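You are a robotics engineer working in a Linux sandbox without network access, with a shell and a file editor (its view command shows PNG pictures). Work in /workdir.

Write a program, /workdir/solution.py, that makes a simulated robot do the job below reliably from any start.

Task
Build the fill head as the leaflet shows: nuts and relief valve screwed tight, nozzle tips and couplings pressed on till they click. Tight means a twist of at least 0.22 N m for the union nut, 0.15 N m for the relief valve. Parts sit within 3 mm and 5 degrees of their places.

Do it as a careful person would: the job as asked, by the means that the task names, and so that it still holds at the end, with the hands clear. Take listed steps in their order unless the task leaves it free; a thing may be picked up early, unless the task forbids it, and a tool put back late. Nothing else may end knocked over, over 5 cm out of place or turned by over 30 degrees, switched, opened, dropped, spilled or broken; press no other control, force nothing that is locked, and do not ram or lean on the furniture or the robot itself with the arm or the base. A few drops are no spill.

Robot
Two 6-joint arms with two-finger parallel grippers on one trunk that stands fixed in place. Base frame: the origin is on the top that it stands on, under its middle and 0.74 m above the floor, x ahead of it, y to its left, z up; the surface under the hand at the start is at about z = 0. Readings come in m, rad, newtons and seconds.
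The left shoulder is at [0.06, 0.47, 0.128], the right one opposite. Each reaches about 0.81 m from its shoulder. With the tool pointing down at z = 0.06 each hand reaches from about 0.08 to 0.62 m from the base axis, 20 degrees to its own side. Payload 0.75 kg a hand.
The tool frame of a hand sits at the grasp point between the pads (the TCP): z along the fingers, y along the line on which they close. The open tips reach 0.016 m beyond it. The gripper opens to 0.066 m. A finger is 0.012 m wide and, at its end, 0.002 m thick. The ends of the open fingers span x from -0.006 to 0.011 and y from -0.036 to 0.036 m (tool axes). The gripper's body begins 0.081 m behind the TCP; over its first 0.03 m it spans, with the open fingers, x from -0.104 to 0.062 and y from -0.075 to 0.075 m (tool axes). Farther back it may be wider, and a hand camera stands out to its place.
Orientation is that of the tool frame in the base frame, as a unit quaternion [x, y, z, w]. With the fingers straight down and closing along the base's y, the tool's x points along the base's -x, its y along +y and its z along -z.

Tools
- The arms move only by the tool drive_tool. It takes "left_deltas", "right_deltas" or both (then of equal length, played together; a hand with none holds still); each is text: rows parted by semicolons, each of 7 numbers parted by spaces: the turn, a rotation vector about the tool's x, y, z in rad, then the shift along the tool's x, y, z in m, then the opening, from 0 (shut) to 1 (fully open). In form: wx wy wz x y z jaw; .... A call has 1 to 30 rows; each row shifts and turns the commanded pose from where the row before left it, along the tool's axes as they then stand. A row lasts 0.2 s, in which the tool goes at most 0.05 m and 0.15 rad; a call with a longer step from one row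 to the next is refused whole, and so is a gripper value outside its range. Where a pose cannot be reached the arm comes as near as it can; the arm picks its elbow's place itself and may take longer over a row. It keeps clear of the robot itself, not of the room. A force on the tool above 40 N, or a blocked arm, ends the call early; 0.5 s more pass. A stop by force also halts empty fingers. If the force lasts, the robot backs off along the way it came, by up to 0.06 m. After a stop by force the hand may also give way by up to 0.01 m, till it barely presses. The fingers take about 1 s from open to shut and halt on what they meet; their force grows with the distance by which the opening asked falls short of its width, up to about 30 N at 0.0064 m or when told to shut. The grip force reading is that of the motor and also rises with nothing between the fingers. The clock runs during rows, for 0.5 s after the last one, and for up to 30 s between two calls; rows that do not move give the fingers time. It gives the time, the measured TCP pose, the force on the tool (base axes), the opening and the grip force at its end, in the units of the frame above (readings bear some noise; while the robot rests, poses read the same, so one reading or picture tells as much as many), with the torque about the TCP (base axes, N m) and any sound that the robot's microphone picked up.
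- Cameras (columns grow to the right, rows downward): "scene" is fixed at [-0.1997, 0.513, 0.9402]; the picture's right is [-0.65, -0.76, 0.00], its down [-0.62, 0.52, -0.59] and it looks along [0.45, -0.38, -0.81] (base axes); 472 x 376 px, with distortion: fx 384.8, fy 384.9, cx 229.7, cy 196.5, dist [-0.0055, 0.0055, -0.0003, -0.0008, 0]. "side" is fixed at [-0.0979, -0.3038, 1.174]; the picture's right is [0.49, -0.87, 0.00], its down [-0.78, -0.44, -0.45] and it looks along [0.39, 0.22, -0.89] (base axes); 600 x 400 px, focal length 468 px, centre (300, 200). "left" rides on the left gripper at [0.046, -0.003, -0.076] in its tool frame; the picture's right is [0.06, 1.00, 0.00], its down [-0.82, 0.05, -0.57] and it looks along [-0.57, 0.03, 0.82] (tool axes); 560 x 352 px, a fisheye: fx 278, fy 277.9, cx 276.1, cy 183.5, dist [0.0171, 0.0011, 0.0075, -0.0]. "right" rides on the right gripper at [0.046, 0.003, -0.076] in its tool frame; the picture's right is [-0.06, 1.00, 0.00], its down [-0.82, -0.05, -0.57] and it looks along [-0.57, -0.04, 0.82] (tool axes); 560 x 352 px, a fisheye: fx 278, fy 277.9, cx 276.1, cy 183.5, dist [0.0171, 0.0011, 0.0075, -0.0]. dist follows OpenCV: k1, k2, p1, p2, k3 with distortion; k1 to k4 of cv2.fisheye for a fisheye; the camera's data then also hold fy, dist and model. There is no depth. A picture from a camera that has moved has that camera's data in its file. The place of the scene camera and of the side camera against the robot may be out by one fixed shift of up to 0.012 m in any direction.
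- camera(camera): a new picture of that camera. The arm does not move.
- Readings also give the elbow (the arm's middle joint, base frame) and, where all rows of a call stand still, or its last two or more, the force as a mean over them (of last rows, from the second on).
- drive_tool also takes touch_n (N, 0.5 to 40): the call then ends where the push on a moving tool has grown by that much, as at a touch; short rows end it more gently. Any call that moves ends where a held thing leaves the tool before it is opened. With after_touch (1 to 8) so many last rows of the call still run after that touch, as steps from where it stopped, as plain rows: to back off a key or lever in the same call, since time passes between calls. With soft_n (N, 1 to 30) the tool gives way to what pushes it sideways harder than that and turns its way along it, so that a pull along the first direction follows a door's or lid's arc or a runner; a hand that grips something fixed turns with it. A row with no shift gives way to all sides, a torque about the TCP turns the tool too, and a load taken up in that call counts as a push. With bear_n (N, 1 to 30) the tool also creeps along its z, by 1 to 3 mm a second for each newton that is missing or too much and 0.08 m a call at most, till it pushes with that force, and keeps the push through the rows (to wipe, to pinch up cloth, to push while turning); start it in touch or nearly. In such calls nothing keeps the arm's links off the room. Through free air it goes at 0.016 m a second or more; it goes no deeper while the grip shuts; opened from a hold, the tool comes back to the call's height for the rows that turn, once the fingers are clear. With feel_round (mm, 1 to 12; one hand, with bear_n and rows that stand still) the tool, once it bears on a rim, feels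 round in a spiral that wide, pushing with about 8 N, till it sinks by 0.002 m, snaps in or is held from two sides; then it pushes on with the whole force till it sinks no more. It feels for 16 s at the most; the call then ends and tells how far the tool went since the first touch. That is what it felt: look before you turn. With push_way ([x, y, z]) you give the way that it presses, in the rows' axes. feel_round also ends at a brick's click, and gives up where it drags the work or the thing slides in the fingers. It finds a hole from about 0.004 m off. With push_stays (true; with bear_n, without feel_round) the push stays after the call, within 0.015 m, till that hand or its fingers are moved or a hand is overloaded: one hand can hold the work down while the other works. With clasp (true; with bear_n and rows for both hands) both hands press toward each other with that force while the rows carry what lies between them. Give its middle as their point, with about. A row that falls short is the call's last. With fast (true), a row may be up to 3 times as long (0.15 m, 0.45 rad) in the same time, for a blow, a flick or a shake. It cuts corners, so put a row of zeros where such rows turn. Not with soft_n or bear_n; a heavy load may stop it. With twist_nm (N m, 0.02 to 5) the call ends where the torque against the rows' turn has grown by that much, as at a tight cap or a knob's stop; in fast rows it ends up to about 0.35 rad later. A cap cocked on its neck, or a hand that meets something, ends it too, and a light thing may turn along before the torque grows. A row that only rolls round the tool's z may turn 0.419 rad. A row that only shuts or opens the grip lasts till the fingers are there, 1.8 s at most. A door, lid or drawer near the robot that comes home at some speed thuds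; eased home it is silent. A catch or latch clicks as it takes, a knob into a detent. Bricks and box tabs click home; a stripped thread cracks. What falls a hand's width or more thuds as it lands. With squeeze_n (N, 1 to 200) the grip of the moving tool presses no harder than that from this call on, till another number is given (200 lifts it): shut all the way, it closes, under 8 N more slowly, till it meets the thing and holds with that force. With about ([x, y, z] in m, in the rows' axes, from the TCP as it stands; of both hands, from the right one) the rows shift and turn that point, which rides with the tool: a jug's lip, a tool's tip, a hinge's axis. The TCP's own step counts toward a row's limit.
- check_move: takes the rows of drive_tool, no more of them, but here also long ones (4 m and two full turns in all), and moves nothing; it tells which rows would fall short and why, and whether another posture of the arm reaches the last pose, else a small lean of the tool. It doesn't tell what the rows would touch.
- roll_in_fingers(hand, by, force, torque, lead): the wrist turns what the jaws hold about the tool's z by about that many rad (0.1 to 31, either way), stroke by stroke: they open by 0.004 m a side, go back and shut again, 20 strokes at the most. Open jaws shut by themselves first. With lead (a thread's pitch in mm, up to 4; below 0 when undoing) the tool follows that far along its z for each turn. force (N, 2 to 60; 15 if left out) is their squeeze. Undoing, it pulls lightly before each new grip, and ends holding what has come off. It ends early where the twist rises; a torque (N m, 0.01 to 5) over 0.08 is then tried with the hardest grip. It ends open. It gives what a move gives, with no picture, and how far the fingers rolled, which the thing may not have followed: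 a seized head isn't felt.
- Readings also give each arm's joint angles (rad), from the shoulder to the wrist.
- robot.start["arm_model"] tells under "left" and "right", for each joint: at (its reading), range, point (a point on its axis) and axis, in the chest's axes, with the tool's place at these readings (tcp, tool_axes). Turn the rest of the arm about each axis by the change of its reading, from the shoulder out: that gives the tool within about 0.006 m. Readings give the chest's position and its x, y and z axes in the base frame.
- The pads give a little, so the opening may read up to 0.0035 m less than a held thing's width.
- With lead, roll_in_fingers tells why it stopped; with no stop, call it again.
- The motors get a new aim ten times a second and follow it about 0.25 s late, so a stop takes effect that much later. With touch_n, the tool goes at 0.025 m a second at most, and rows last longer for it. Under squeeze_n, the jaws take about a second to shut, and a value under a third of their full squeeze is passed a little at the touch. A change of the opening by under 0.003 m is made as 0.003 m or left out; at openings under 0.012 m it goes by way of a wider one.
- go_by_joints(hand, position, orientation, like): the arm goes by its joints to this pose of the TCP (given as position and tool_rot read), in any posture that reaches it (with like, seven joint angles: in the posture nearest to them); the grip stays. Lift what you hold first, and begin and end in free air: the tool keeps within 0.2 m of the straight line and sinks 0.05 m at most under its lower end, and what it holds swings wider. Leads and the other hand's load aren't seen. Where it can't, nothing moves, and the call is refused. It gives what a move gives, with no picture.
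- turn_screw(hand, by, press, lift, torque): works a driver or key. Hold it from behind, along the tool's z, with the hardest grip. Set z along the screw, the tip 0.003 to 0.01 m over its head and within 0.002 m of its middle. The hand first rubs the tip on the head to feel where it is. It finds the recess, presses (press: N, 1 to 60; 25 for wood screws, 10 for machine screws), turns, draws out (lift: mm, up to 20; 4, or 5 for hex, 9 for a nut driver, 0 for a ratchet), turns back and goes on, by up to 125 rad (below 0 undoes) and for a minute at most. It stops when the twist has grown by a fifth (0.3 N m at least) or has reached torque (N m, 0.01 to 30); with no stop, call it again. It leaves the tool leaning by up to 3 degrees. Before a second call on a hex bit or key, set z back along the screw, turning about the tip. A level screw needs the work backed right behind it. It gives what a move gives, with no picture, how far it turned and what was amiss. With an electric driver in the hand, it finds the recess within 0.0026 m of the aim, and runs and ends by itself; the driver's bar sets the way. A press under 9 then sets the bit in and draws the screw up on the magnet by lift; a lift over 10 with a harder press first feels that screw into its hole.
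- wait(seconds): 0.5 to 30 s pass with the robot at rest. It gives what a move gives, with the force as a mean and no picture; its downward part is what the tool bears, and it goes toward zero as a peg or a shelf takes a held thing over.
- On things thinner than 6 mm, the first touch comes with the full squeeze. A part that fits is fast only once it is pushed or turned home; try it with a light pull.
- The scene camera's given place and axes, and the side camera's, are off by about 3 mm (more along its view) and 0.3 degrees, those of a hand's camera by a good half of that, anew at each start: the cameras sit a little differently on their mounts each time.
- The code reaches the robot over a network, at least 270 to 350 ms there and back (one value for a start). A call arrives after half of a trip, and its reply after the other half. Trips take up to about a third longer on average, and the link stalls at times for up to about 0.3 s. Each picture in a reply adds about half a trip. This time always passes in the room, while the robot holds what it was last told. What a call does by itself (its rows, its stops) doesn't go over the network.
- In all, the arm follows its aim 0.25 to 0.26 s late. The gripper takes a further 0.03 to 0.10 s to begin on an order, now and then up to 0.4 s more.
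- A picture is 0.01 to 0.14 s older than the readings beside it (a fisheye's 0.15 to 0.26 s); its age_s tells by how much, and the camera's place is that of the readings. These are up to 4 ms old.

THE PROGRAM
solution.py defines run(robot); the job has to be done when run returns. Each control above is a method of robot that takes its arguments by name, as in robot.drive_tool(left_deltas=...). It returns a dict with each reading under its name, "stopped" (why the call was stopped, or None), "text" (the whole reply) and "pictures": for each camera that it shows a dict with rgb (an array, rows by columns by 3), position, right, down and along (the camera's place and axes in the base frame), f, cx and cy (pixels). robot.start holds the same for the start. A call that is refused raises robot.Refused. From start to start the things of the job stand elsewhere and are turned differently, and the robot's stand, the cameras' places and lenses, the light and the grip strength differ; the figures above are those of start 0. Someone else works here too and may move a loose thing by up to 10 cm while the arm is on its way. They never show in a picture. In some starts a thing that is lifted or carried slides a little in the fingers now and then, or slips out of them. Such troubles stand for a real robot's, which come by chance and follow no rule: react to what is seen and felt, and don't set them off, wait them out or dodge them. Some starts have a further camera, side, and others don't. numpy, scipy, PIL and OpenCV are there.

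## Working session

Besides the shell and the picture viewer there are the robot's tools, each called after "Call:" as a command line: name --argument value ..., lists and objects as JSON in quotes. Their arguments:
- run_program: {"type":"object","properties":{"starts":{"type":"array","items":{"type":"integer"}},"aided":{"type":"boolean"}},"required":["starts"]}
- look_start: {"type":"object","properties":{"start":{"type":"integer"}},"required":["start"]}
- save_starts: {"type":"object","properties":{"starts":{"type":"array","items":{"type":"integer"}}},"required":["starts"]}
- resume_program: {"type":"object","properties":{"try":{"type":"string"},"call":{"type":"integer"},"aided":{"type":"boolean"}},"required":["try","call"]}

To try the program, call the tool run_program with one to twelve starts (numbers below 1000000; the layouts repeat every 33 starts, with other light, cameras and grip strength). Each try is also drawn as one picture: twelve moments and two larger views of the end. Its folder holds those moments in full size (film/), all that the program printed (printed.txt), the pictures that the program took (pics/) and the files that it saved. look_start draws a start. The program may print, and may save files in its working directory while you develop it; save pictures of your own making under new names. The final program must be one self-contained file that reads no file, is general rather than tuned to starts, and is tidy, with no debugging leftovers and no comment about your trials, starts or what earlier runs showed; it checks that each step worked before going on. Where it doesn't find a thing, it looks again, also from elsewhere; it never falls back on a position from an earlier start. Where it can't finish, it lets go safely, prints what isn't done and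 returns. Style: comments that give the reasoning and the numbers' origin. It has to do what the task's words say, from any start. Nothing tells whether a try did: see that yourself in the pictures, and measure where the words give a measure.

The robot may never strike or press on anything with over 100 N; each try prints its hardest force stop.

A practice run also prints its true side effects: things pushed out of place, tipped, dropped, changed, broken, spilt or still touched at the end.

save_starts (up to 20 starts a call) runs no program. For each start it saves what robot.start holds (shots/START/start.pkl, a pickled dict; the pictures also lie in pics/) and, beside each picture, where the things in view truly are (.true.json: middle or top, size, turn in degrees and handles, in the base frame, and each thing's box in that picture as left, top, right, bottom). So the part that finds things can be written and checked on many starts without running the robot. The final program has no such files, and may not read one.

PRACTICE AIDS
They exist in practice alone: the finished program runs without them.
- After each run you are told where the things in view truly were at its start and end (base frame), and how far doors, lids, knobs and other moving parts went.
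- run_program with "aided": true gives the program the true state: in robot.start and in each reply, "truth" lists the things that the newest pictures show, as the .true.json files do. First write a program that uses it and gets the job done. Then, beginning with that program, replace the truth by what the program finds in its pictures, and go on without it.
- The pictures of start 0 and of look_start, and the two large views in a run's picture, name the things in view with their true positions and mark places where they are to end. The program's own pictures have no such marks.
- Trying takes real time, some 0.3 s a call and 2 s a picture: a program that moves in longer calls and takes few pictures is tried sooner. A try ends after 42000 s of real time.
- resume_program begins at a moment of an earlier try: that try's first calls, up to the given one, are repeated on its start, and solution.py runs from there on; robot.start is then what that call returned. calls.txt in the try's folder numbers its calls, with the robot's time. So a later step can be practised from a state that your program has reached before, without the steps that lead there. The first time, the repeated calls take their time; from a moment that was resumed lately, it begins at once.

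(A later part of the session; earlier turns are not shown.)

```bash
cd /workdir; ls; ls src; wc -l src/*.py
```

```text
D.pkl
__pycache__
a1.py
a10.py
a11.py
a12.py
a2.py
a3.py
a4.py
a5.py
a6.py
a7.py
a8.py
a9.py
base0.py
build.sh
dev.py
dv.py
fake.py
fitshape.py
kin0.py
lib.py
off.py
old_press.py
pics
poses.pkl
runs
shots
solution.py
src
start0
sv.py
t1.py
t2.py
t3.py
t4.py
t5.py
t6.py
t7.py
t8.py
t9.py
tt.sh
util.py
v
x_base.py
x_close.py
x_dev.py
x_e.py
x_h.py
x_survey.py
10_geometry.py
20_shapes.py
25_things.py
30_camera.py
35_plan.py
40_arm.py
45_space.py
50_cell.py
55_grasps.py
58_ways.py
60_hands.py
   93 src/10_geometry.py
  128 src/20_shapes.py
  158 src/25_things.py
  207 src/30_camera.py
  123 src/35_plan.py
  267 src/40_arm.py
   82 src/45_space.py
  167 src/50_cell.py
  110 src/55_grasps.py
   39 src/58_ways.py
  132 src/60_hands.py
 1506 total
```

```bash
cd /workdir; cat src/10_geometry.py src/20_shapes.py src/25_things.py
```

```text
from collections import namedtuple
from functools import lru_cache
from itertools import product

import cv2
import numpy as np
from scipy.ndimage import binary_dilation, binary_erosion, binary_fill_holes
from scipy.spatial import ConvexHull
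from scipy.spatial.transform import Rotation

X, Y, Z = np.eye(3)
MM = 0.001


# --------------------------------------------------------------------------
# Poses: 4 x 4 matrices. A twist is a turn (rad) followed by a shift (m).
# --------------------------------------------------------------------------

def rot_y(a):
    c, s = np.cos(a), np.sin(a)
    return np.array([[c, 0, s], [0, 1, 0], [-s, 0, c]])


def rot_z(a):
    c, s = np.cos(a), np.sin(a)
    return np.array([[c, -s, 0], [s, c, 0], [0, 0, 1]])


def frame(turn=None, at=(0, 0, 0)):
    T = np.eye(4)
    if turn is not None:
        T[:3, :3] = turn
    T[:3, 3] = at
    return T


def invert(T):
    return frame(T[:3, :3].T, -T[:3, :3].T @ T[:3, 3])


def apply(T, points):
    return np.asarray(points) @ T[:3, :3].T + T[:3, 3]


def shifted(T, by):
    return frame(at=by) @ T


def from_twist(x):
    return frame(cv2.Rodrigues(np.array(x[:3], float))[0], x[3:])


def to_twist(T):
    return np.r_[Rotation.from_matrix(T[:3, :3]).as_rotvec(), T[:3, 3]]


def carry_over(T):
    """The matrix that takes a small twist in T's own axes to one in its parent's."""
    R, (x, y, z) = T[:3, :3], T[:3, 3]
    skew = np.array([[0, -z, y], [z, 0, -x], [-y, x, 0]])
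    return np.block([[R, np.zeros((3, 3))], [skew @ R, R]])


def norm(v):
    return np.linalg.norm(v, axis=-1)


def unit(v):
    return v / (norm(v)[..., None] + 1e-12)


def angle_between(a, b):
    return np.arccos(np.clip(unit(a) @ unit(b), -1, 1))


def heading(v):
    return np.arctan2(v[1], v[0])


def wrap(a):
    return (a + np.pi) % (2 * np.pi) - np.pi


def along(axis, at):
    """A pose at this point with its z along this axis."""
    axis = unit(np.asarray(axis, float))
    return frame(rot_z(heading(axis)) @ rot_y(np.arccos(np.clip(axis[2], -1, 1))), at)


def spread(*sigmas):
    return np.diag(np.square(sigmas))


# --------------------------------------------------------------------------
# Shapes. All sizes are measured from hand camera pictures, in mm.
# --------------------------------------------------------------------------

# An edge shows best in one mix of red, green and blue, higher on its inner side.
# Steel takes the look of what it mirrors, so there any change of colour counts.
BRIGHT, DARK, NOT_GREEN = np.array([1.0, 0, 0]), np.array([-0.2, -0.6, -0.2]), np.array([0.8, -1.2, 0.4])
WARM, BLUE, RED, ANY = np.array([0.8, 0, -0.8]), np.array([-0.6, -0.3, 0.9]), np.array([0.5, -1.2, 0.3]), np.zeros(3)


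def edge(points, tangents, outward, colour):
    """Edge samples as rows: point, tangent, a direction to the outer side, colour mix."""
    return np.hstack(np.broadcast_arrays(points, tangents, outward, colour))


def line_edge(a, b, outward, colour, step=4 * MM):
    a, b = np.asarray(a, float), np.asarray(b, float)
    count = max(2, int(norm(b - a) / step))
    s = (np.arange(count)[:, None] + 0.5) / count
    return edge(a + s * (b - a), unit(b - a), np.asarray(outward, float), colour)


def circle_edge(centre, radius, colour, count=20):
    a = np.arange(count) * 2 * np.pi / count
    radial = np.c_[np.cos(a), np.sin(a), 0 * a]
    return edge(centre + radius * radial, np.cross(Z, radial), radial, colour)


def moved_edges(T, edges):
    R = T[:3, :3].T
    return np.c_[apply(T, edges[:, :3]), edges[:, 3:6] @ R, edges[:, 6:9] @ R, edges[:, 9:]]


class Turned:
    """A solid of revolution about z, from its profile of (radius, height) pairs."""

    def __init__(self, profile, colour=ANY):
        self.profile = np.array(profile, float) * MM
        self.colour = colour
        self.radius = self.profile[:, 0].max()
        self.length = self.profile[-1, 1]
        pairs = np.c_[self.profile[:-1], self.profile[1:]]
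        self.cones = pairs[pairs[:, 3] > pairs[:, 1]]
        self.pieces = [np.vstack([circle_edge(z * Z, r, ANY)[:, :3] for r, z in cone.reshape(2, 2)]) for cone in self.cones]
        rings = [a + s * (b - a) for a, b in zip(self.profile, self.profile[1:])
                 for s in np.linspace(0, 1, 2 + int(norm(b - a) / (8 * MM)))]
        self.skin = np.vstack([circle_edge(z * Z, r, ANY, 8 + int(r / (2 * MM)))[:, :3]
                               for r, z in np.unique(np.round(rings, 5), axis=0)])

    def blocks(self, eye, points, grow=0.0):
        """Which of the lines of sight from the eye to the points pass through the solid."""
        d = (points - eye)[:, None]
        r0, z0, r1, z1 = self.cones.T
        dz = np.where(abs(d[..., 2]) < 1e-9, 1e-9, d[..., 2])
        ends = np.array([z0 - grow - eye[2], z1 + grow - eye[2]])[:, None] / dz
        first, last = np.maximum(ends.min(0), 0), np.minimum(ends.max(0), 1)
        slope = (r1 - r0) / (z1 - z0 + 2 * grow)
        r_eye = r0 + grow + slope * (eye[2] - z0 + grow)
        a = (d[..., :2] ** 2).sum(-1) - (slope * dz) ** 2
        b = d[..., :2] @ eye[:2] - r_eye * slope * dz
        c = eye[:2] @ eye[:2] - r_eye ** 2
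        t = np.array([first, last, np.clip(-b / np.maximum(a, 1e-12), first, last)])
        return ((first < last) & ((a * t * t + 2 * b * t + c).min(0) < 0)).any(1)

    def outline(self, eye, step=2 * MM):
        """The edge samples on the silhouette, as seen from the eye."""
        found = [circle_edge(z * Z, r, self.colour, max(10, int(2 * np.pi * r / step))) for r, z in self.profile]
        for r0, z0, r1, z1 in self.cones:
            cosine = (r0 + (r1 - r0) / (z1 - z0) * (eye[2] - z0)) / (norm(eye[:2]) + 1e-9)
            for side in (-1, 1) if abs(cosine) < 1 else ():
                radial = rot_z(heading(eye) + side * np.arccos(cosine)) @ X
                found.append(line_edge(r0 * radial + z0 * Z, r1 * radial + z1 * Z, radial, self.colour, step))
        found = np.vstack(found)
        sight = found[:, :3] - eye
        normal = unit(np.cross(sight, found[:, 3:6]))
        hit = [self.blocks(eye, eye + 2 * (sight + side * 0.15 * MM * normal)) for side in (1, -1)]
        found[:, 6:9] = np.where(hit[0][:, None], -normal, normal)
        return found[hit[0] != hit[1]]

    def distance(self, points):
        """How far the points lie outside the solid; below zero inside."""
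        r0, z0, r1, z1 = self.cones.T
        z = points[:, 2:]
        out = norm(points[:, :2])[:, None] - (r0 + (r1 - r0) * np.clip((z - z0) / (z1 - z0), 0, 1))
        up = np.maximum(z0 - z, z - z1)
        return (np.hypot(np.maximum(out, 0), np.maximum(up, 0)) + np.minimum(np.maximum(out, up), 0)).min(1)


class Box:
    def __init__(self, low, high):
        self.low, self.high = np.array(low) * MM, np.array(high) * MM
        self.corners = np.array(list(product(*zip(self.low, self.high))))
        self.pieces = [self.corners]
        grid = np.array(list(product(*(np.linspace(a, b, 2 + int((b - a) / (12 * MM)))
                                       for a, b in zip(self.low, self.high)))))
        self.skin = grid[self.distance(grid) > -0.1 * MM]

    def blocks(self, eye, points, grow=0.0):
        d = points - eye
        ends = (np.array([self.low - grow, self.high + grow]) - eye)[:, None] / np.where(abs(d) < 1e-9, 1e-9, d)
        return np.maximum(ends.min(0).max(1), 0) < np.minimum(ends.max(0).min(1), 1)

    def distance(self, points):
        out = np.maximum(self.low - points, points - self.high)
        return norm(np.maximum(out, 0)) + np.minimum(out.max(1), 0)


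class Hull:
    """The convex body round some corners."""

    def __init__(self, corners):
        hull = ConvexHull(corners)
        self.corners = corners[hull.vertices]
        self.planes = np.unique(np.round(hull.equations, 5), axis=0)
        self.low, self.high = corners.min(0), corners.max(0)

    def blocks(self, eye, points, grow=0.0):
        rate, outside = (points - eye) @ self.planes[:, :3].T, self.planes[:, :3] @ eye + self.planes[:, 3] - grow
        crossing = -outside / np.where(abs(rate) < 1e-9, 1e-9, rate)
        return np.where(rate < 0, crossing, 0).max(1, initial=0) < np.where(rate >= 0, crossing, 1).min(1, initial=1)

    def gap(self, points, far):
        """The least distance of the points from the body, if that is less than far."""
        points = points[((points > self.low - far) & (points < self.high + far)).all(1)]
        if not len(points):
            return far
        beyond_box = np.maximum(self.low - points, points - self.high).max(1)
        return min(far, np.maximum((points @ self.planes[:, :3].T + self.planes[:, 3]).max(1), beyond_box).min())
# --------------------------------------------------------------------------
# The things of the job. A part's z runs along its axis, from the end that
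# goes on first. The manifold's origin is on the table, under its middle.
# --------------------------------------------------------------------------

PLATE_TOP = 43 * MM
PLATE = Box((-50, -150, 15), (50, 150, 43))
BRACKETS = Box((-50, -178, 0), (50, 178, 15))
PORT_PLACES = [np.array([22, y, 43]) * MM for y in (105, 35, -35, -105)]
BEER_PLACE, STUD_PLACE, GAS_PLACE = (np.array([-29, y, 43]) * MM for y in (70, 0, -70))
PORT = Turned([(12, 0), (12, 14)])
STUD = Turned([(10, 0), (10, 4), (5, 4), (5, 15.5)], WARM)
COLLAR = Turned([(11.3, 0), (11.3, 5)], DARK)
POST = Turned([(11.3, 0), (11.3, 5), (6.5, 5), (6.5, 20.5)])
RACK = Box((-96, -32.5, 0), (96, 32.5, 20.5))
# The leaflet leans back by about 30 degrees on a flat foot; its origin is the middle of its lower edge.
LEAFLET, LEAFLET_FOOT, LEAFLET_LEAN = Box((0, -220, 0), (4, 220, 310)), Box((0, -220, 0), (190, 220, 4)), 0.49
RACK_PLACES = [np.array([x, 0, 10]) * MM for x in (-67.5, -22.5, 22.5, 67.5)]


class Kind(Turned):
    """A sort of part.

    rests are the angles of its axis from upright at which it can lie, and waist is the height
    (mm) on its axis at which it is gripped. What a picture shows of it are the outlines of
    some sections, (first corner, last corner, colour), and some rims, (radius, height, colour).
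    """

    def __init__(self, name, hue, rests, waist, profile, sections=(), rims=()):
        super().__init__(profile)
        self.name, self.hue, self.rests, self.waist = name, hue, np.radians(rests), waist * MM
        self.girth = 2 * np.interp(self.waist, *self.profile.T[::-1])
        self.sections = [Turned(profile[first:last + 1], colour) for first, last, colour in sections]
        self.rims = [circle_edge(z * MM * Z, r * MM, colour, max(12, int(3 * r))) for r, z, colour in rims]

    def resting(self, rest, yaw, middle):
        """Its pose on the table, with the middle of its axis over this point."""
        turn = rot_z(yaw) @ rot_y(rest)
        radius, height = self.profile.T
        lowest = (height * np.cos(rest) - radius * np.sin(rest)).min()
        return frame(turn, np.r_[middle[:2] - turn[:2, 2] * self.length / 2, -lowest])

    def edges(self, eye):
        found = np.vstack([section.outline(eye) for section in self.sections] + self.rims)
        return found[~self.blocks(eye, found[:, :3] + unit(eye - found[:, :3]) * 0.6 * MM, -0.1 * MM)]


TUBE = Kind("fill tube", "grey", [93], 88,
            [(6, 0), (6, 10), (10.5, 10), (10.5, 12.8), (6, 12.8), (6, 100), (5, 101), (4.5, 101), (4.5, 110.7), (3, 112)],
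            [(0, 9, ANY)], [(3, 112.05, -BRIGHT)])
# A knurl mirrors the table and can't be told from it; the end faces shine.
NUT = Kind("union nut", "grey", [0, 180], 12, [(17, 0), (17, 18)], (),
           [(16.2, 18, BRIGHT), (6.6, 18, -BRIGHT), (16.2, 0, BRIGHT), (12, 0, -BRIGHT)])
BELL = Kind("can bell", "blue", [0, 63.4, 180], 25, [(16, 0), (16, 9), (26, 20), (26, 30)],
            [(0, 3, BLUE)], [(22.7, 30, DARK)])
TIP = Kind("nozzle tip", "orange", [90, 0], 10, [(8.85, 0), (8.85, 17), (3.9, 24)],
           [(0, 2, WARM)], [(2.05, 24, -BRIGHT)])
VALVE = Kind("relief valve", "brass", [90, 0], 20,
             [(9.15, 0), (9.15, 14), (13, 14), (13, 27.5), (12, 28.5), (5.9, 28.5), (5.9, 33.3), (4, 35.6)],
             [(0, 1, WARM), (5, 7, RED)], [(12, 28.55, ANY)])
COUPLING = Kind("coupling", "grey", [95, 0], 11,
                [(12.4, 0), (12.4, 16.3), (10.95, 16.3), (10.95, 29.8), (8, 32.8), (4.1, 32.8), (4.1, 44), (3.4, 47.7)],
                [(0, 7, ANY)], [(3.4, 47.7, ANY), (10.95, 29.8, ANY), (7.9, 32.8, ANY)])
KINDS = TUBE, NUT, BELL, TIP, VALVE, COUPLING


class Seat:
    """Where a part belongs: place is that of its foot in the manifold's axes.

    Above that, its foot meets the top of what it goes on at entry, and unpressed it stays at rest.
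    """

    def __init__(self, name, kind, base, height, entry, rest=0.0):
        self.name, self.kind, self.place = name, kind, base + height * MM * Z
        self.entry, self.rest = entry * MM, rest * MM
        self.part, self.done = None, False


def leaflet_steps():
    """The seats in the leaflet's order. The rack stands on the left, so the far port comes first."""
    ports = list(enumerate(PORT_PLACES, 1))[::-1]
    return [Seat("relief valve", VALVE, STUD_PLACE, 4.3, 11.2, 4.5),
            *(Seat(f"fill tube {k}", TUBE, place, 4, 10) for k, place in ports),
            *(Seat(f"union nut {k}", NUT, place, 2.5, 113.5, 7.5) for k, place in ports),
            *(Seat(f"can bell {k}", BELL, place, 20.5, 95.5) for k, place in ports),
            *(Seat(f"nozzle tip {k}", TIP, place, 104, 12, 4) for k, place in ports),
            Seat("grey coupling on GAS", COUPLING, GAS_PLACE, 5, 15.5, 5),
            Seat("black coupling on BEER", COUPLING, BEER_PLACE, 5, 15.5, 5)]


def block_edges(box, eye):
    """The outline of a bright block on the dark table."""
    found = []
    for across, lengthwise in ((X, Y), (Y, X), (-X, Y), (-Y, X)):
        half, out = box.high @ lengthwise * lengthwise, abs(box.high @ across)
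        # A side face that shows may look like the top or mirror the table, so either of its
        # edges may be the clear one; seen at a graze the two can't be told apart.
        graze = (eye @ across - out) / eye[2]
        heights = [box.high[2]] if graze < 0.01 else [] if graze < 0.12 else [box.high[2], box.low[2]]
        if box is PLATE and lengthwise is X:
            heights = [box.high[2]]     # black brackets cover the plate's ends
        for z in heights:
            middle = out * across + z * Z
            found.append(line_edge(middle - half, middle + half, across, BRIGHT, 5 * MM))
    return np.vstack(found)


def manifold_edges(eye):
    """The plate's outline, the ports' dark holes and the black collar, in the manifold's axes."""
    found = [block_edges(PLATE, eye), moved_edges(frame(at=BEER_PLACE), COLLAR.outline(eye - BEER_PLACE, 3 * MM))]
    for place in PORT_PLACES:
        if unit(eye - place)[2] > 0.75:      # from lower down the hole's bright wall fills it
            found.append(circle_edge(place + 13 * MM * Z, 6.25 * MM, DARK, 16))
    return np.vstack(found)


class Body:
    """A shape at a pose in the room."""

    def __init__(self, shape, pose):
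        self.shape, self.pose = shape, pose

    def blocks(self, eye, points, grow=0.0):
        back = invert(self.pose)
        return self.shape.blocks(apply(back, eye), apply(back, points), grow)

    def distance(self, points):
        return self.shape.distance(apply(invert(self.pose), points))

    def pieces(self):
        return [apply(self.pose, piece) for piece in self.shape.pieces]

    def skin(self):
        return apply(self.pose, self.shape.skin)


class Part(Body):
    """state is loose, racked, held or fitted. shade is its brightness against the table's."""

    def __init__(self, kind, pose, state="loose", shade=1.0):
        super().__init__(kind, pose)
        self.state, self.shade = state, shade

    def middle(self):
        return apply(self.pose, self.shape.length / 2 * Z)


def unhidden(edges_from, pose, bodies, grow=1.5 * MM):
    """The edges of a model at this pose, less those behind or right beside these bodies."""
    def visible(eye):
        edges = edges_from(eye)
        eye, points = apply(pose, eye), apply(pose, edges[:, :3])
        points = points + unit(eye - points) * 3 * grow
        hidden = np.zeros(len(edges), bool)
        for body in bodies:
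            hidden |= body.blocks(eye, points, grow)
        return edges[~hidden]
    return visible
```

```bash
cd /workdir; cat src/30_camera.py src/35_plan.py
```

```text
# --------------------------------------------------------------------------
# Hand camera pictures, and fitting a model's edges to them.
# --------------------------------------------------------------------------

# Corners of the finger on the tool's +y side, y counted from the pad at the tip.
FINGER = MM * np.array([[-1.5, 0, 15.7], [8.7, 0, 15.7], [-24.4, 6.2, -48.6], [17.7, 22.4, -30.3],
                        [-1.5, 2, 15.7], [8.7, 2, 15.7], [-19, 23, -30], [17.7, 4.5, -30.3],
                        [-27, 28, -49], [29, 28, -48], [29, 6.2, -48], [-19, 30, -73], [-19, 7, -73],
                        [20, 30, -73], [20, 7, -73]])
FULL_OPENING = 66.1 * MM


def finger_corners(width, side):
    return (FINGER + width / 2 * Y) * [1, side, 1]


def finger_edges(width):
    """The edges near the fingers' ends that the hand camera sees against the room."""
    found = []
    for side in (1, -1):
        far_tip, near_tip, inner, outer = finger_corners(width, side)[:4]
        found += [line_edge(far_tip, (far_tip + inner) / 2, -side * Y, DARK, 2 * MM),
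                  line_edge(far_tip, near_tip, -side * Y, DARK, 1.5 * MM),
                  line_edge(near_tip, 0.3 * near_tip + 0.7 * outer, Z, DARK, 2.5 * MM)]
    return np.vstack(found)


def picture_pose(picture):
    u, _, v = np.linalg.svd(np.array([picture["right"], picture["down"], picture["along"]], float).T)
    return frame(u @ v, picture["position"])


def sample(image, uv):
    flat = uv.astype(np.float32).reshape(len(uv), -1, 2)
    values = cv2.remap(image, flat, None, cv2.INTER_LINEAR, borderMode=cv2.BORDER_REPLICATE)
    return values.reshape(uv.shape[:-1] + image.shape[2:])


class View:
    """One fisheye picture. pose is the camera's in the room, mount its pose in the tool."""

    def __init__(self, picture, pose, mount, width, table_tint):
        self.rgb = picture["rgb"].astype(np.float32)
        self.focal = np.array([picture["f"], picture.get("fy", picture["f"])])
        self.centre = np.array([picture["cx"], picture["cy"]])
        self.bend = np.r_[np.asarray(picture["dist"])[::-1], 1.0]
        self.pose, self.mount, self.table_tint = pose, mount, table_tint
        rows, columns = self.rgb.shape[:2]
        # The lens leaves the corners black, and an edge needs some pixels on both sides.
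        self.lit = np.zeros((rows, columns), np.uint8)
        self.lit[4:-4, 4:-4] = 1
        v, u = np.mgrid[:rows, :columns]
        self.lit[np.hypot(u - columns / 2, v - rows / 2) > 0.53 * columns] = 0
        self.free = self.lit.copy()
        for side in (1, -1):
            self.blank(self.cover([apply(pose @ invert(mount), finger_corners(width, side))]))

    def cover(self, pieces):
        """The pixels that these convex bodies, each given by corners in the room, cover."""
        mask = np.zeros_like(self.lit)
        for corners in pieces:
            if len(corners) < 20:       # the lens bends long edges
                s = np.linspace(0, 0.5, 5)[:, None, None, None]
                corners = (corners[:, None] * s + corners * (1 - s)).reshape(-1, 3)
            cv2.fillConvexPoly(mask, cv2.convexHull(np.round(8 * self.pixels(corners)).astype(np.int32)), 1, shift=3)
        return mask

    def blank(self, mask, margin=2):
        self.free[cv2.dilate(mask, np.ones((2 * margin + 1,) * 2, np.uint8)) > 0] = 0

    def tint(self):
        """How much greener than red, and than blue, each pixel is, whatever its brightness."""
        level = np.log(cv2.GaussianBlur(self.rgb, (0, 0), 0.7) + 8)
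        return level[..., 1:2] - level[..., ::2]

    def foreign(self):
        """0 where a pixel has the table's green, 1 where it is grey or of another colour."""
        return np.clip(((self.table_tint - self.tint()) / [0.2, 0.3]).max(-1), 0, 1)

    def project(self, points):
        r = np.hypot(points[..., 0], points[..., 1]) + 1e-12
        theta = np.minimum(np.arctan2(r, points[..., 2]), 1.7)
        return points[..., :2] * (theta * np.polyval(self.bend, theta ** 2) / r)[..., None] * self.focal + self.centre

    def pixels(self, points):
        """Where points of the room show in the picture."""
        return self.project(apply(invert(self.pose), points))

    def rays(self, uv):
        """The directions in the room in which these pixels look."""
        xy = (np.asarray(uv, float) - self.centre) / self.focal
        theta = bent = norm(xy)
        for _ in range(5):
            theta = bent / np.polyval(self.bend, theta ** 2)
        rays = np.concatenate([unit(xy) * np.sin(theta)[..., None], np.cos(theta)[..., None]], -1)
        return rays @ self.pose[:3, :3].T

    def at_height(self, uv, z):
        rays = self.rays(uv)
        return self.pose[:3, 3] + rays * ((z - self.pose[2, 3]) / np.minimum(rays[..., 2:], -1e-3))

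    def shows(self, uv, mask=None):
        mask = self.free if mask is None else mask
        u, v = np.moveaxis(np.clip(np.round(uv), 0, np.array(mask.shape[::-1]) - 1).astype(int), -1, 0)
        return mask[v, u] > 0


class Fit:
    """The pose of a model that best explains the picture, given a guess and its spread.

    guess is the model's pose in the camera, covariance that of a twist in the model's axes,
    and edges_from(eye) lists the edges to be seen from a point given in those axes.
    """

    NOISE = 3.0      # grey levels a pixel: a weaker step may be the grain of the picture

    def __init__(self, view, guess, covariance, edges_from, mask=None):
        self.view, self.guess, self.edges_from, self.mask = view, guess, edges_from, mask
        self.prior = np.linalg.inv(covariance)
        self.twist, self.covariance, self.pose = np.zeros(6), covariance, guess
        self.matched, self.share, self.quality, self.merit = 0, 0.0, 0.0, -np.inf
        edges, uv, normals, slopes = self.in_view(guess)
        if len(edges) < 8:
            return
        doubt = np.sqrt(np.percentile(np.einsum("ni,ij,nj->n", slopes, covariance, slopes), 80))
        if doubt < 1.5:
            self.refine(np.zeros(6), (4, 3, 2))
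            return
        for start in self.starts(edges, normals, covariance, doubt):
            self.refine(start, (np.clip(doubt, 4, 12), np.clip(doubt / 2, 3, 6), 3, 2, 2))

    def in_view(self, pose):
        """The visible edge samples, their pixels and normals, and how a twist moves them."""
        edges = self.edges_from(invert(pose)[:3, 3])
        uv = self.view.project(apply(pose, edges[:, :3]))
        seen = self.view.shows(uv, self.mask)
        edges, uv = edges[seen], uv[seen]
        points = edges[:, :3]
        flow = (self.view.project(apply(pose, points[:, None] + 1e-5 * np.eye(3))) - uv[:, None]) / 1e-5
        normals = unit(np.einsum("ni,nij->nj", edges[:, 3:6], flow))[:, ::-1] * [1, -1]
        shift = np.einsum("nij,nj->ni", flow, normals)
        side = np.where((shift * edges[:, 6:9]).sum(1, keepdims=True) < 0, -1, 1)
        return edges, uv, normals * side, np.c_[np.cross(points, shift), shift] * side

    @staticmethod
    def strength(change, colour):
        """How strongly a change of colour (inner minus outer side) is of the wanted kind."""
        return np.where(colour.any(-1), (change * colour).sum(-1), np.maximum(norm(change) / 1.7, change @ NOT_GREEN))

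    def starts(self, edges, normals, covariance, doubt, tries=1500):
        """The few best of many poses drawn from the spread, judged on a blurred picture."""
        blur = float(np.clip(doubt / 4, 1, 5))
        image = cv2.GaussianBlur(self.view.rgb, (0, 0), blur)
        every = slice(None, None, max(1, len(edges) // 70))
        edges, normals = edges[every], normals[every]
        twists = np.random.default_rng(0).normal(0, 1.2, (tries, 6)) @ np.linalg.cholesky(covariance).T
        turns = Rotation.from_rotvec(twists[:, :3]).as_matrix()
        uv = self.view.project(apply(self.guess, edges[:, :3] @ turns.transpose(0, 2, 1) + twists[:, None, 3:]))
        step = self.strength(sample(image, uv - blur * normals) - sample(image, uv + blur * normals), edges[:, 9:])
        score = np.where(self.view.shows(uv, self.mask), np.tanh(step / 25), 0.2).sum(1)
        return [np.zeros(6)] + list(twists[np.argsort(-score)[:4]])

    def search(self, uv, normals, colour, reach):
        """The offset along each normal of the best edge within reach, and its strength."""
        s = np.arange(-round(reach) - 1, round(reach) + 1.1, 0.5)
        line = uv[:, None] + normals[:, None] * s[:, None]
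        across = normals[:, None, ::-1] * [1, -1]
        values = sum(sample(self.view.rgb, line + k * across) for k in (-1, 0, 1)) / 3
        change = cv2.GaussianBlur(values[:, :-2] - values[:, 2:], (5, 1), 1.0)
        step, s, k = self.strength(change, colour[:, None]), s[1:-1], np.arange(len(uv))
        peak = (step[:, 1:-1] >= step[:, :-2]) & (step[:, 1:-1] > step[:, 2:])
        merit = np.sqrt(np.maximum(step[:, 1:-1], 0)) * peak * np.exp(-0.5 * (s[1:-1] / reach) ** 2)
        i = merit.argmax(1) + 1
        before, top, after = step[k, i - 1], step[k, i], step[k, i + 1]
        fine = np.clip(0.5 * (before - after) / np.minimum(before - 2 * top + after, -1e-6), -1, 1)
        return s[i] + 0.5 * fine, top * peak[k, i - 1]

    def refine(self, twist, reaches):
        pose = self.guess @ from_twist(twist)
        for reach in reaches:
            edges, uv, normals, slopes = self.in_view(pose)
            if len(edges) < 8:
                return
            offset, step = self.search(uv, normals, edges[:, 9:], reach)
            # Samples scatter by 0.3 pixel, and neighbours share their errors.
            trust = np.clip(step / self.NOISE - 1, 0, 1) / (0.3 ** 2 * (1 + len(edges) / 25))
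            move = np.zeros(6)
            for softness in np.geomspace(reach, max(0.9, reach / 4), 5):
                weight = trust / (1 + ((offset - slopes @ move) / softness) ** 2) ** 2
                information = slopes.T @ (slopes * weight[:, None]) + self.prior
                move = np.linalg.solve(information, slopes.T @ (weight * offset) - self.prior @ twist)
            pose = pose @ from_twist(move)
            twist = to_twist(invert(self.guess) @ pose)
        miss = offset - slopes @ move
        quality = np.tanh(step / (3 * self.NOISE)) * np.exp(-0.5 * (miss / 0.7) ** 2)
        merit = (quality - 0.25).sum() - 0.5 * twist @ self.prior @ twist
        if merit > self.merit:
            good = (abs(miss) < 1) & (step > 1.5 * self.NOISE)
            self.merit, self.matched, self.share, self.quality = merit, good.sum(), good.mean(), quality.mean()
            self.twist, self.pose, self.covariance = twist, pose, np.linalg.inv(information)
            self.samples = np.c_[uv + normals * offset[:, None], good]

    def surprise(self):
        """How many standard deviations the pose found lies from the guess."""
        return np.sqrt(self.twist @ self.prior @ self.twist)


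# --------------------------------------------------------------------------
# Finding things: the pictures are laid over each other in a plan of the table.
# --------------------------------------------------------------------------

class Plan:
    """The table from above, at the height of the parts' middles, averaged over the views."""

    STEP, HEIGHT = 2 * MM, 14 * MM

    def __init__(self, views, known, low=(-0.08, -0.74), high=(0.72, 0.64)):
        self.low = np.array(low)
        x, y = np.meshgrid(*(np.arange(a, b, self.STEP) for a, b in zip(low, high)), indexing="ij")
        self.points = np.stack([x, y, 0 * x + self.HEIGHT], -1)
        total = np.zeros(x.shape + (5,))
        for view in views:
            hidden = view.cover([piece for body in known for piece in body.pieces()])
            uv = view.pixels(self.points)
            # Views from straight above have the least parallax.
            weight = unit(view.pose[:3, 3] - self.points)[..., 2] ** 6 * view.shows(uv, view.free > hidden)
            layers = np.dstack([view.rgb, view.foreign(), np.ones(hidden.shape)]).astype(np.float32)
            total += weight[..., None] * np.dstack([sample(layers[..., :4], uv), np.ones(x.shape)])
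        self.seen = total[..., 4] > 0.03
        mean = total / (total[..., 4:] + 1e-6)
        self.rgb, foreign = mean[..., :3], mean[..., 3]
        # Glare pales the table; what is not table stands out from that.
        glare = cv2.medianBlur(np.uint8(255 * np.minimum(foreign, 0.6) * self.seen), 51) / 255
        self.taken = self.seen & (foreign > 0.55 + 0.4 * glare)

    def blobs(self):
        """The masks of the things that the plan shows."""
        mask = cv2.morphologyEx(np.uint8(self.taken), cv2.MORPH_OPEN, np.ones((2, 2)), anchor=(0, 0))
        count, labels = cv2.connectedComponents(np.uint8(binary_fill_holes(self.taken & binary_dilation(mask))), None, 4)
        return [blob for k in range(1, count) if (blob := labels == k).sum() * self.STEP ** 2 > 130 * MM ** 2]

    def rectangle(self, blob):
        """The pose (x along its length) and the sides of the least rectangle round a blob."""
        corners = cv2.boxPoints(cv2.minAreaRect(np.float32(self.points[blob][:, :2])))
        short, long = sorted(corners[[1, 3]] - corners[0], key=norm)
        return frame(rot_z(heading(long)), np.r_[corners.mean(0), 0]), norm(long), norm(short)

    def hue(self, blob):
        """The name of a blob's colour, and its brightness against the table round it."""
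        table = np.median(self.rgb[binary_dilation(blob, iterations=12) & self.seen & ~self.taken], 0)
        colour = np.median(self.rgb[binary_erosion(blob)], 0)
        red, _, blue = np.log((colour + 8) / (colour[1] + 8)) - np.log((table + 8) / (table[1] + 8)) - [0.23, 0, 0.13]
        name = "blue" if blue - red > 0.45 else "grey" if red - blue < 0.45 else "brass" if red < -0.55 * blue else "orange"
        return name, colour.sum() / table.sum()

    def apart(self, blob):
        """Whether bare table is seen round most of a blob."""
        ring = binary_dilation(np.pad(blob, 4), iterations=4) & ~binary_dilation(np.pad(blob, 4))
        return np.pad(self.seen & ~self.taken, 4)[ring].mean() > 0.5

    def guesses(self, blob, kind):
        """The resting poses of this kind of part, with how well each one's outline matches the blob."""
        points = self.points[blob][:, :2]
        centre = points.mean(0)
        cells = tuple(np.clip(np.round((points - centre) / self.STEP).astype(int) + 40, 0, 80).T)
        for rest in kind.rests:
            for yaw in np.arange(0, 6.28, np.pi / 12) if np.sin(rest) > 0.1 else [0]:
                template, offset = silhouette(kind, rest, yaw)
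                shared = template[cells].sum()
                yield shared / (template.sum() + len(points) - shared), kind.resting(rest, yaw, centre - offset)


@lru_cache(None)
def silhouette(kind, rest, yaw):
    """A part from above in the plan's cells, centred, and its centre's offset from the part's middle."""
    def draw(middle):
        fine = np.zeros((324, 324), np.float32)
        for piece in Body(kind, kind.resting(rest, yaw, middle)).pieces():
            cv2.fillConvexPoly(fine, cv2.convexHull(np.int32(np.round(piece[:, 1::-1] * 4 / Plan.STEP + 161.5))), 1)
        return fine
    offset = (np.argwhere(draw(np.zeros(2))).mean(0) - 161.5) * Plan.STEP / 4
    return cv2.resize(draw(-offset), (81, 81), interpolation=cv2.INTER_AREA), offset


def resting_spread(pose, middle, shift, yaw, height=0.7 * MM, lean=0.01):
    """The spread of a thing's pose on the table, for twists in its own axes."""
    carry = carry_over(invert(pose) @ frame(at=middle))
    return carry @ spread(lean, lean, yaw, shift, shift, height) @ carry.T


def refine(body, middle, edges_from, views, others, shift, yaw):
    """Fit a body on the table in one view after the other. Gives the share of its edges found."""
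    matched = samples = 0
    for view in views:
        near = [b for b in others if b is not body and b.distance(middle[None])[0] < 0.12]
        fit = Fit(view, invert(view.pose) @ body.pose, resting_spread(body.pose, middle, shift, yaw),
                  unhidden(edges_from, body.pose, near))
        if fit.matched >= 10:
            matched, samples = matched + fit.quality * fit.matched / fit.share, samples + fit.matched / fit.share
            if fit.share > 0.5:
                body.pose, shift, yaw = view.pose @ fit.pose, min(shift, 1.5 * MM), min(yaw, 0.06)
    return matched / (samples + 5)


def best_views(views, point, count):
    """The views that show this point from nearest and most steeply, the best one last."""
    def worth(view):
        sight = view.pose[:3, 3] - point
        ring = circle_edge(point, 20 * MM, ANY, 8)[:, :3]
        return view.shows(view.pixels(ring)).mean() ** 3 * unit(sight)[2] ** 2 / norm(sight)
    return sorted(views, key=worth)[-count:]


def identify(plan, blob, kinds, views, others):
    """The part, in the resting pose, whose edges the views show most clearly at a blob; or None."""
    hue, shade = plan.hue(blob)
    guesses = sorted(((match, kind, pose) for kind in kinds if kind.hue == hue for match, pose in plan.guesses(blob, kind)),
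                     key=lambda guess: -guess[0])
    best, tried = None, []
    for match, kind, pose in guesses:
        if match < max(0.4, guesses[0][0] - 0.15) or len(tried) == 5:
            break
        if any(kind is other.shape and pose[:3, 2] @ other.pose[:3, 2] > 0.92 for other in tried):
            continue
        part = Part(kind, pose, shade=shade)
        tried.append(part)
        part.clarity = refine(part, part.middle(), kind.edges, best_views(views, part.middle(), 2), others, 2.5 * MM, 0.15)
        if part.clarity > (best.clarity if best else 0.3):
            best = part
    return best
```

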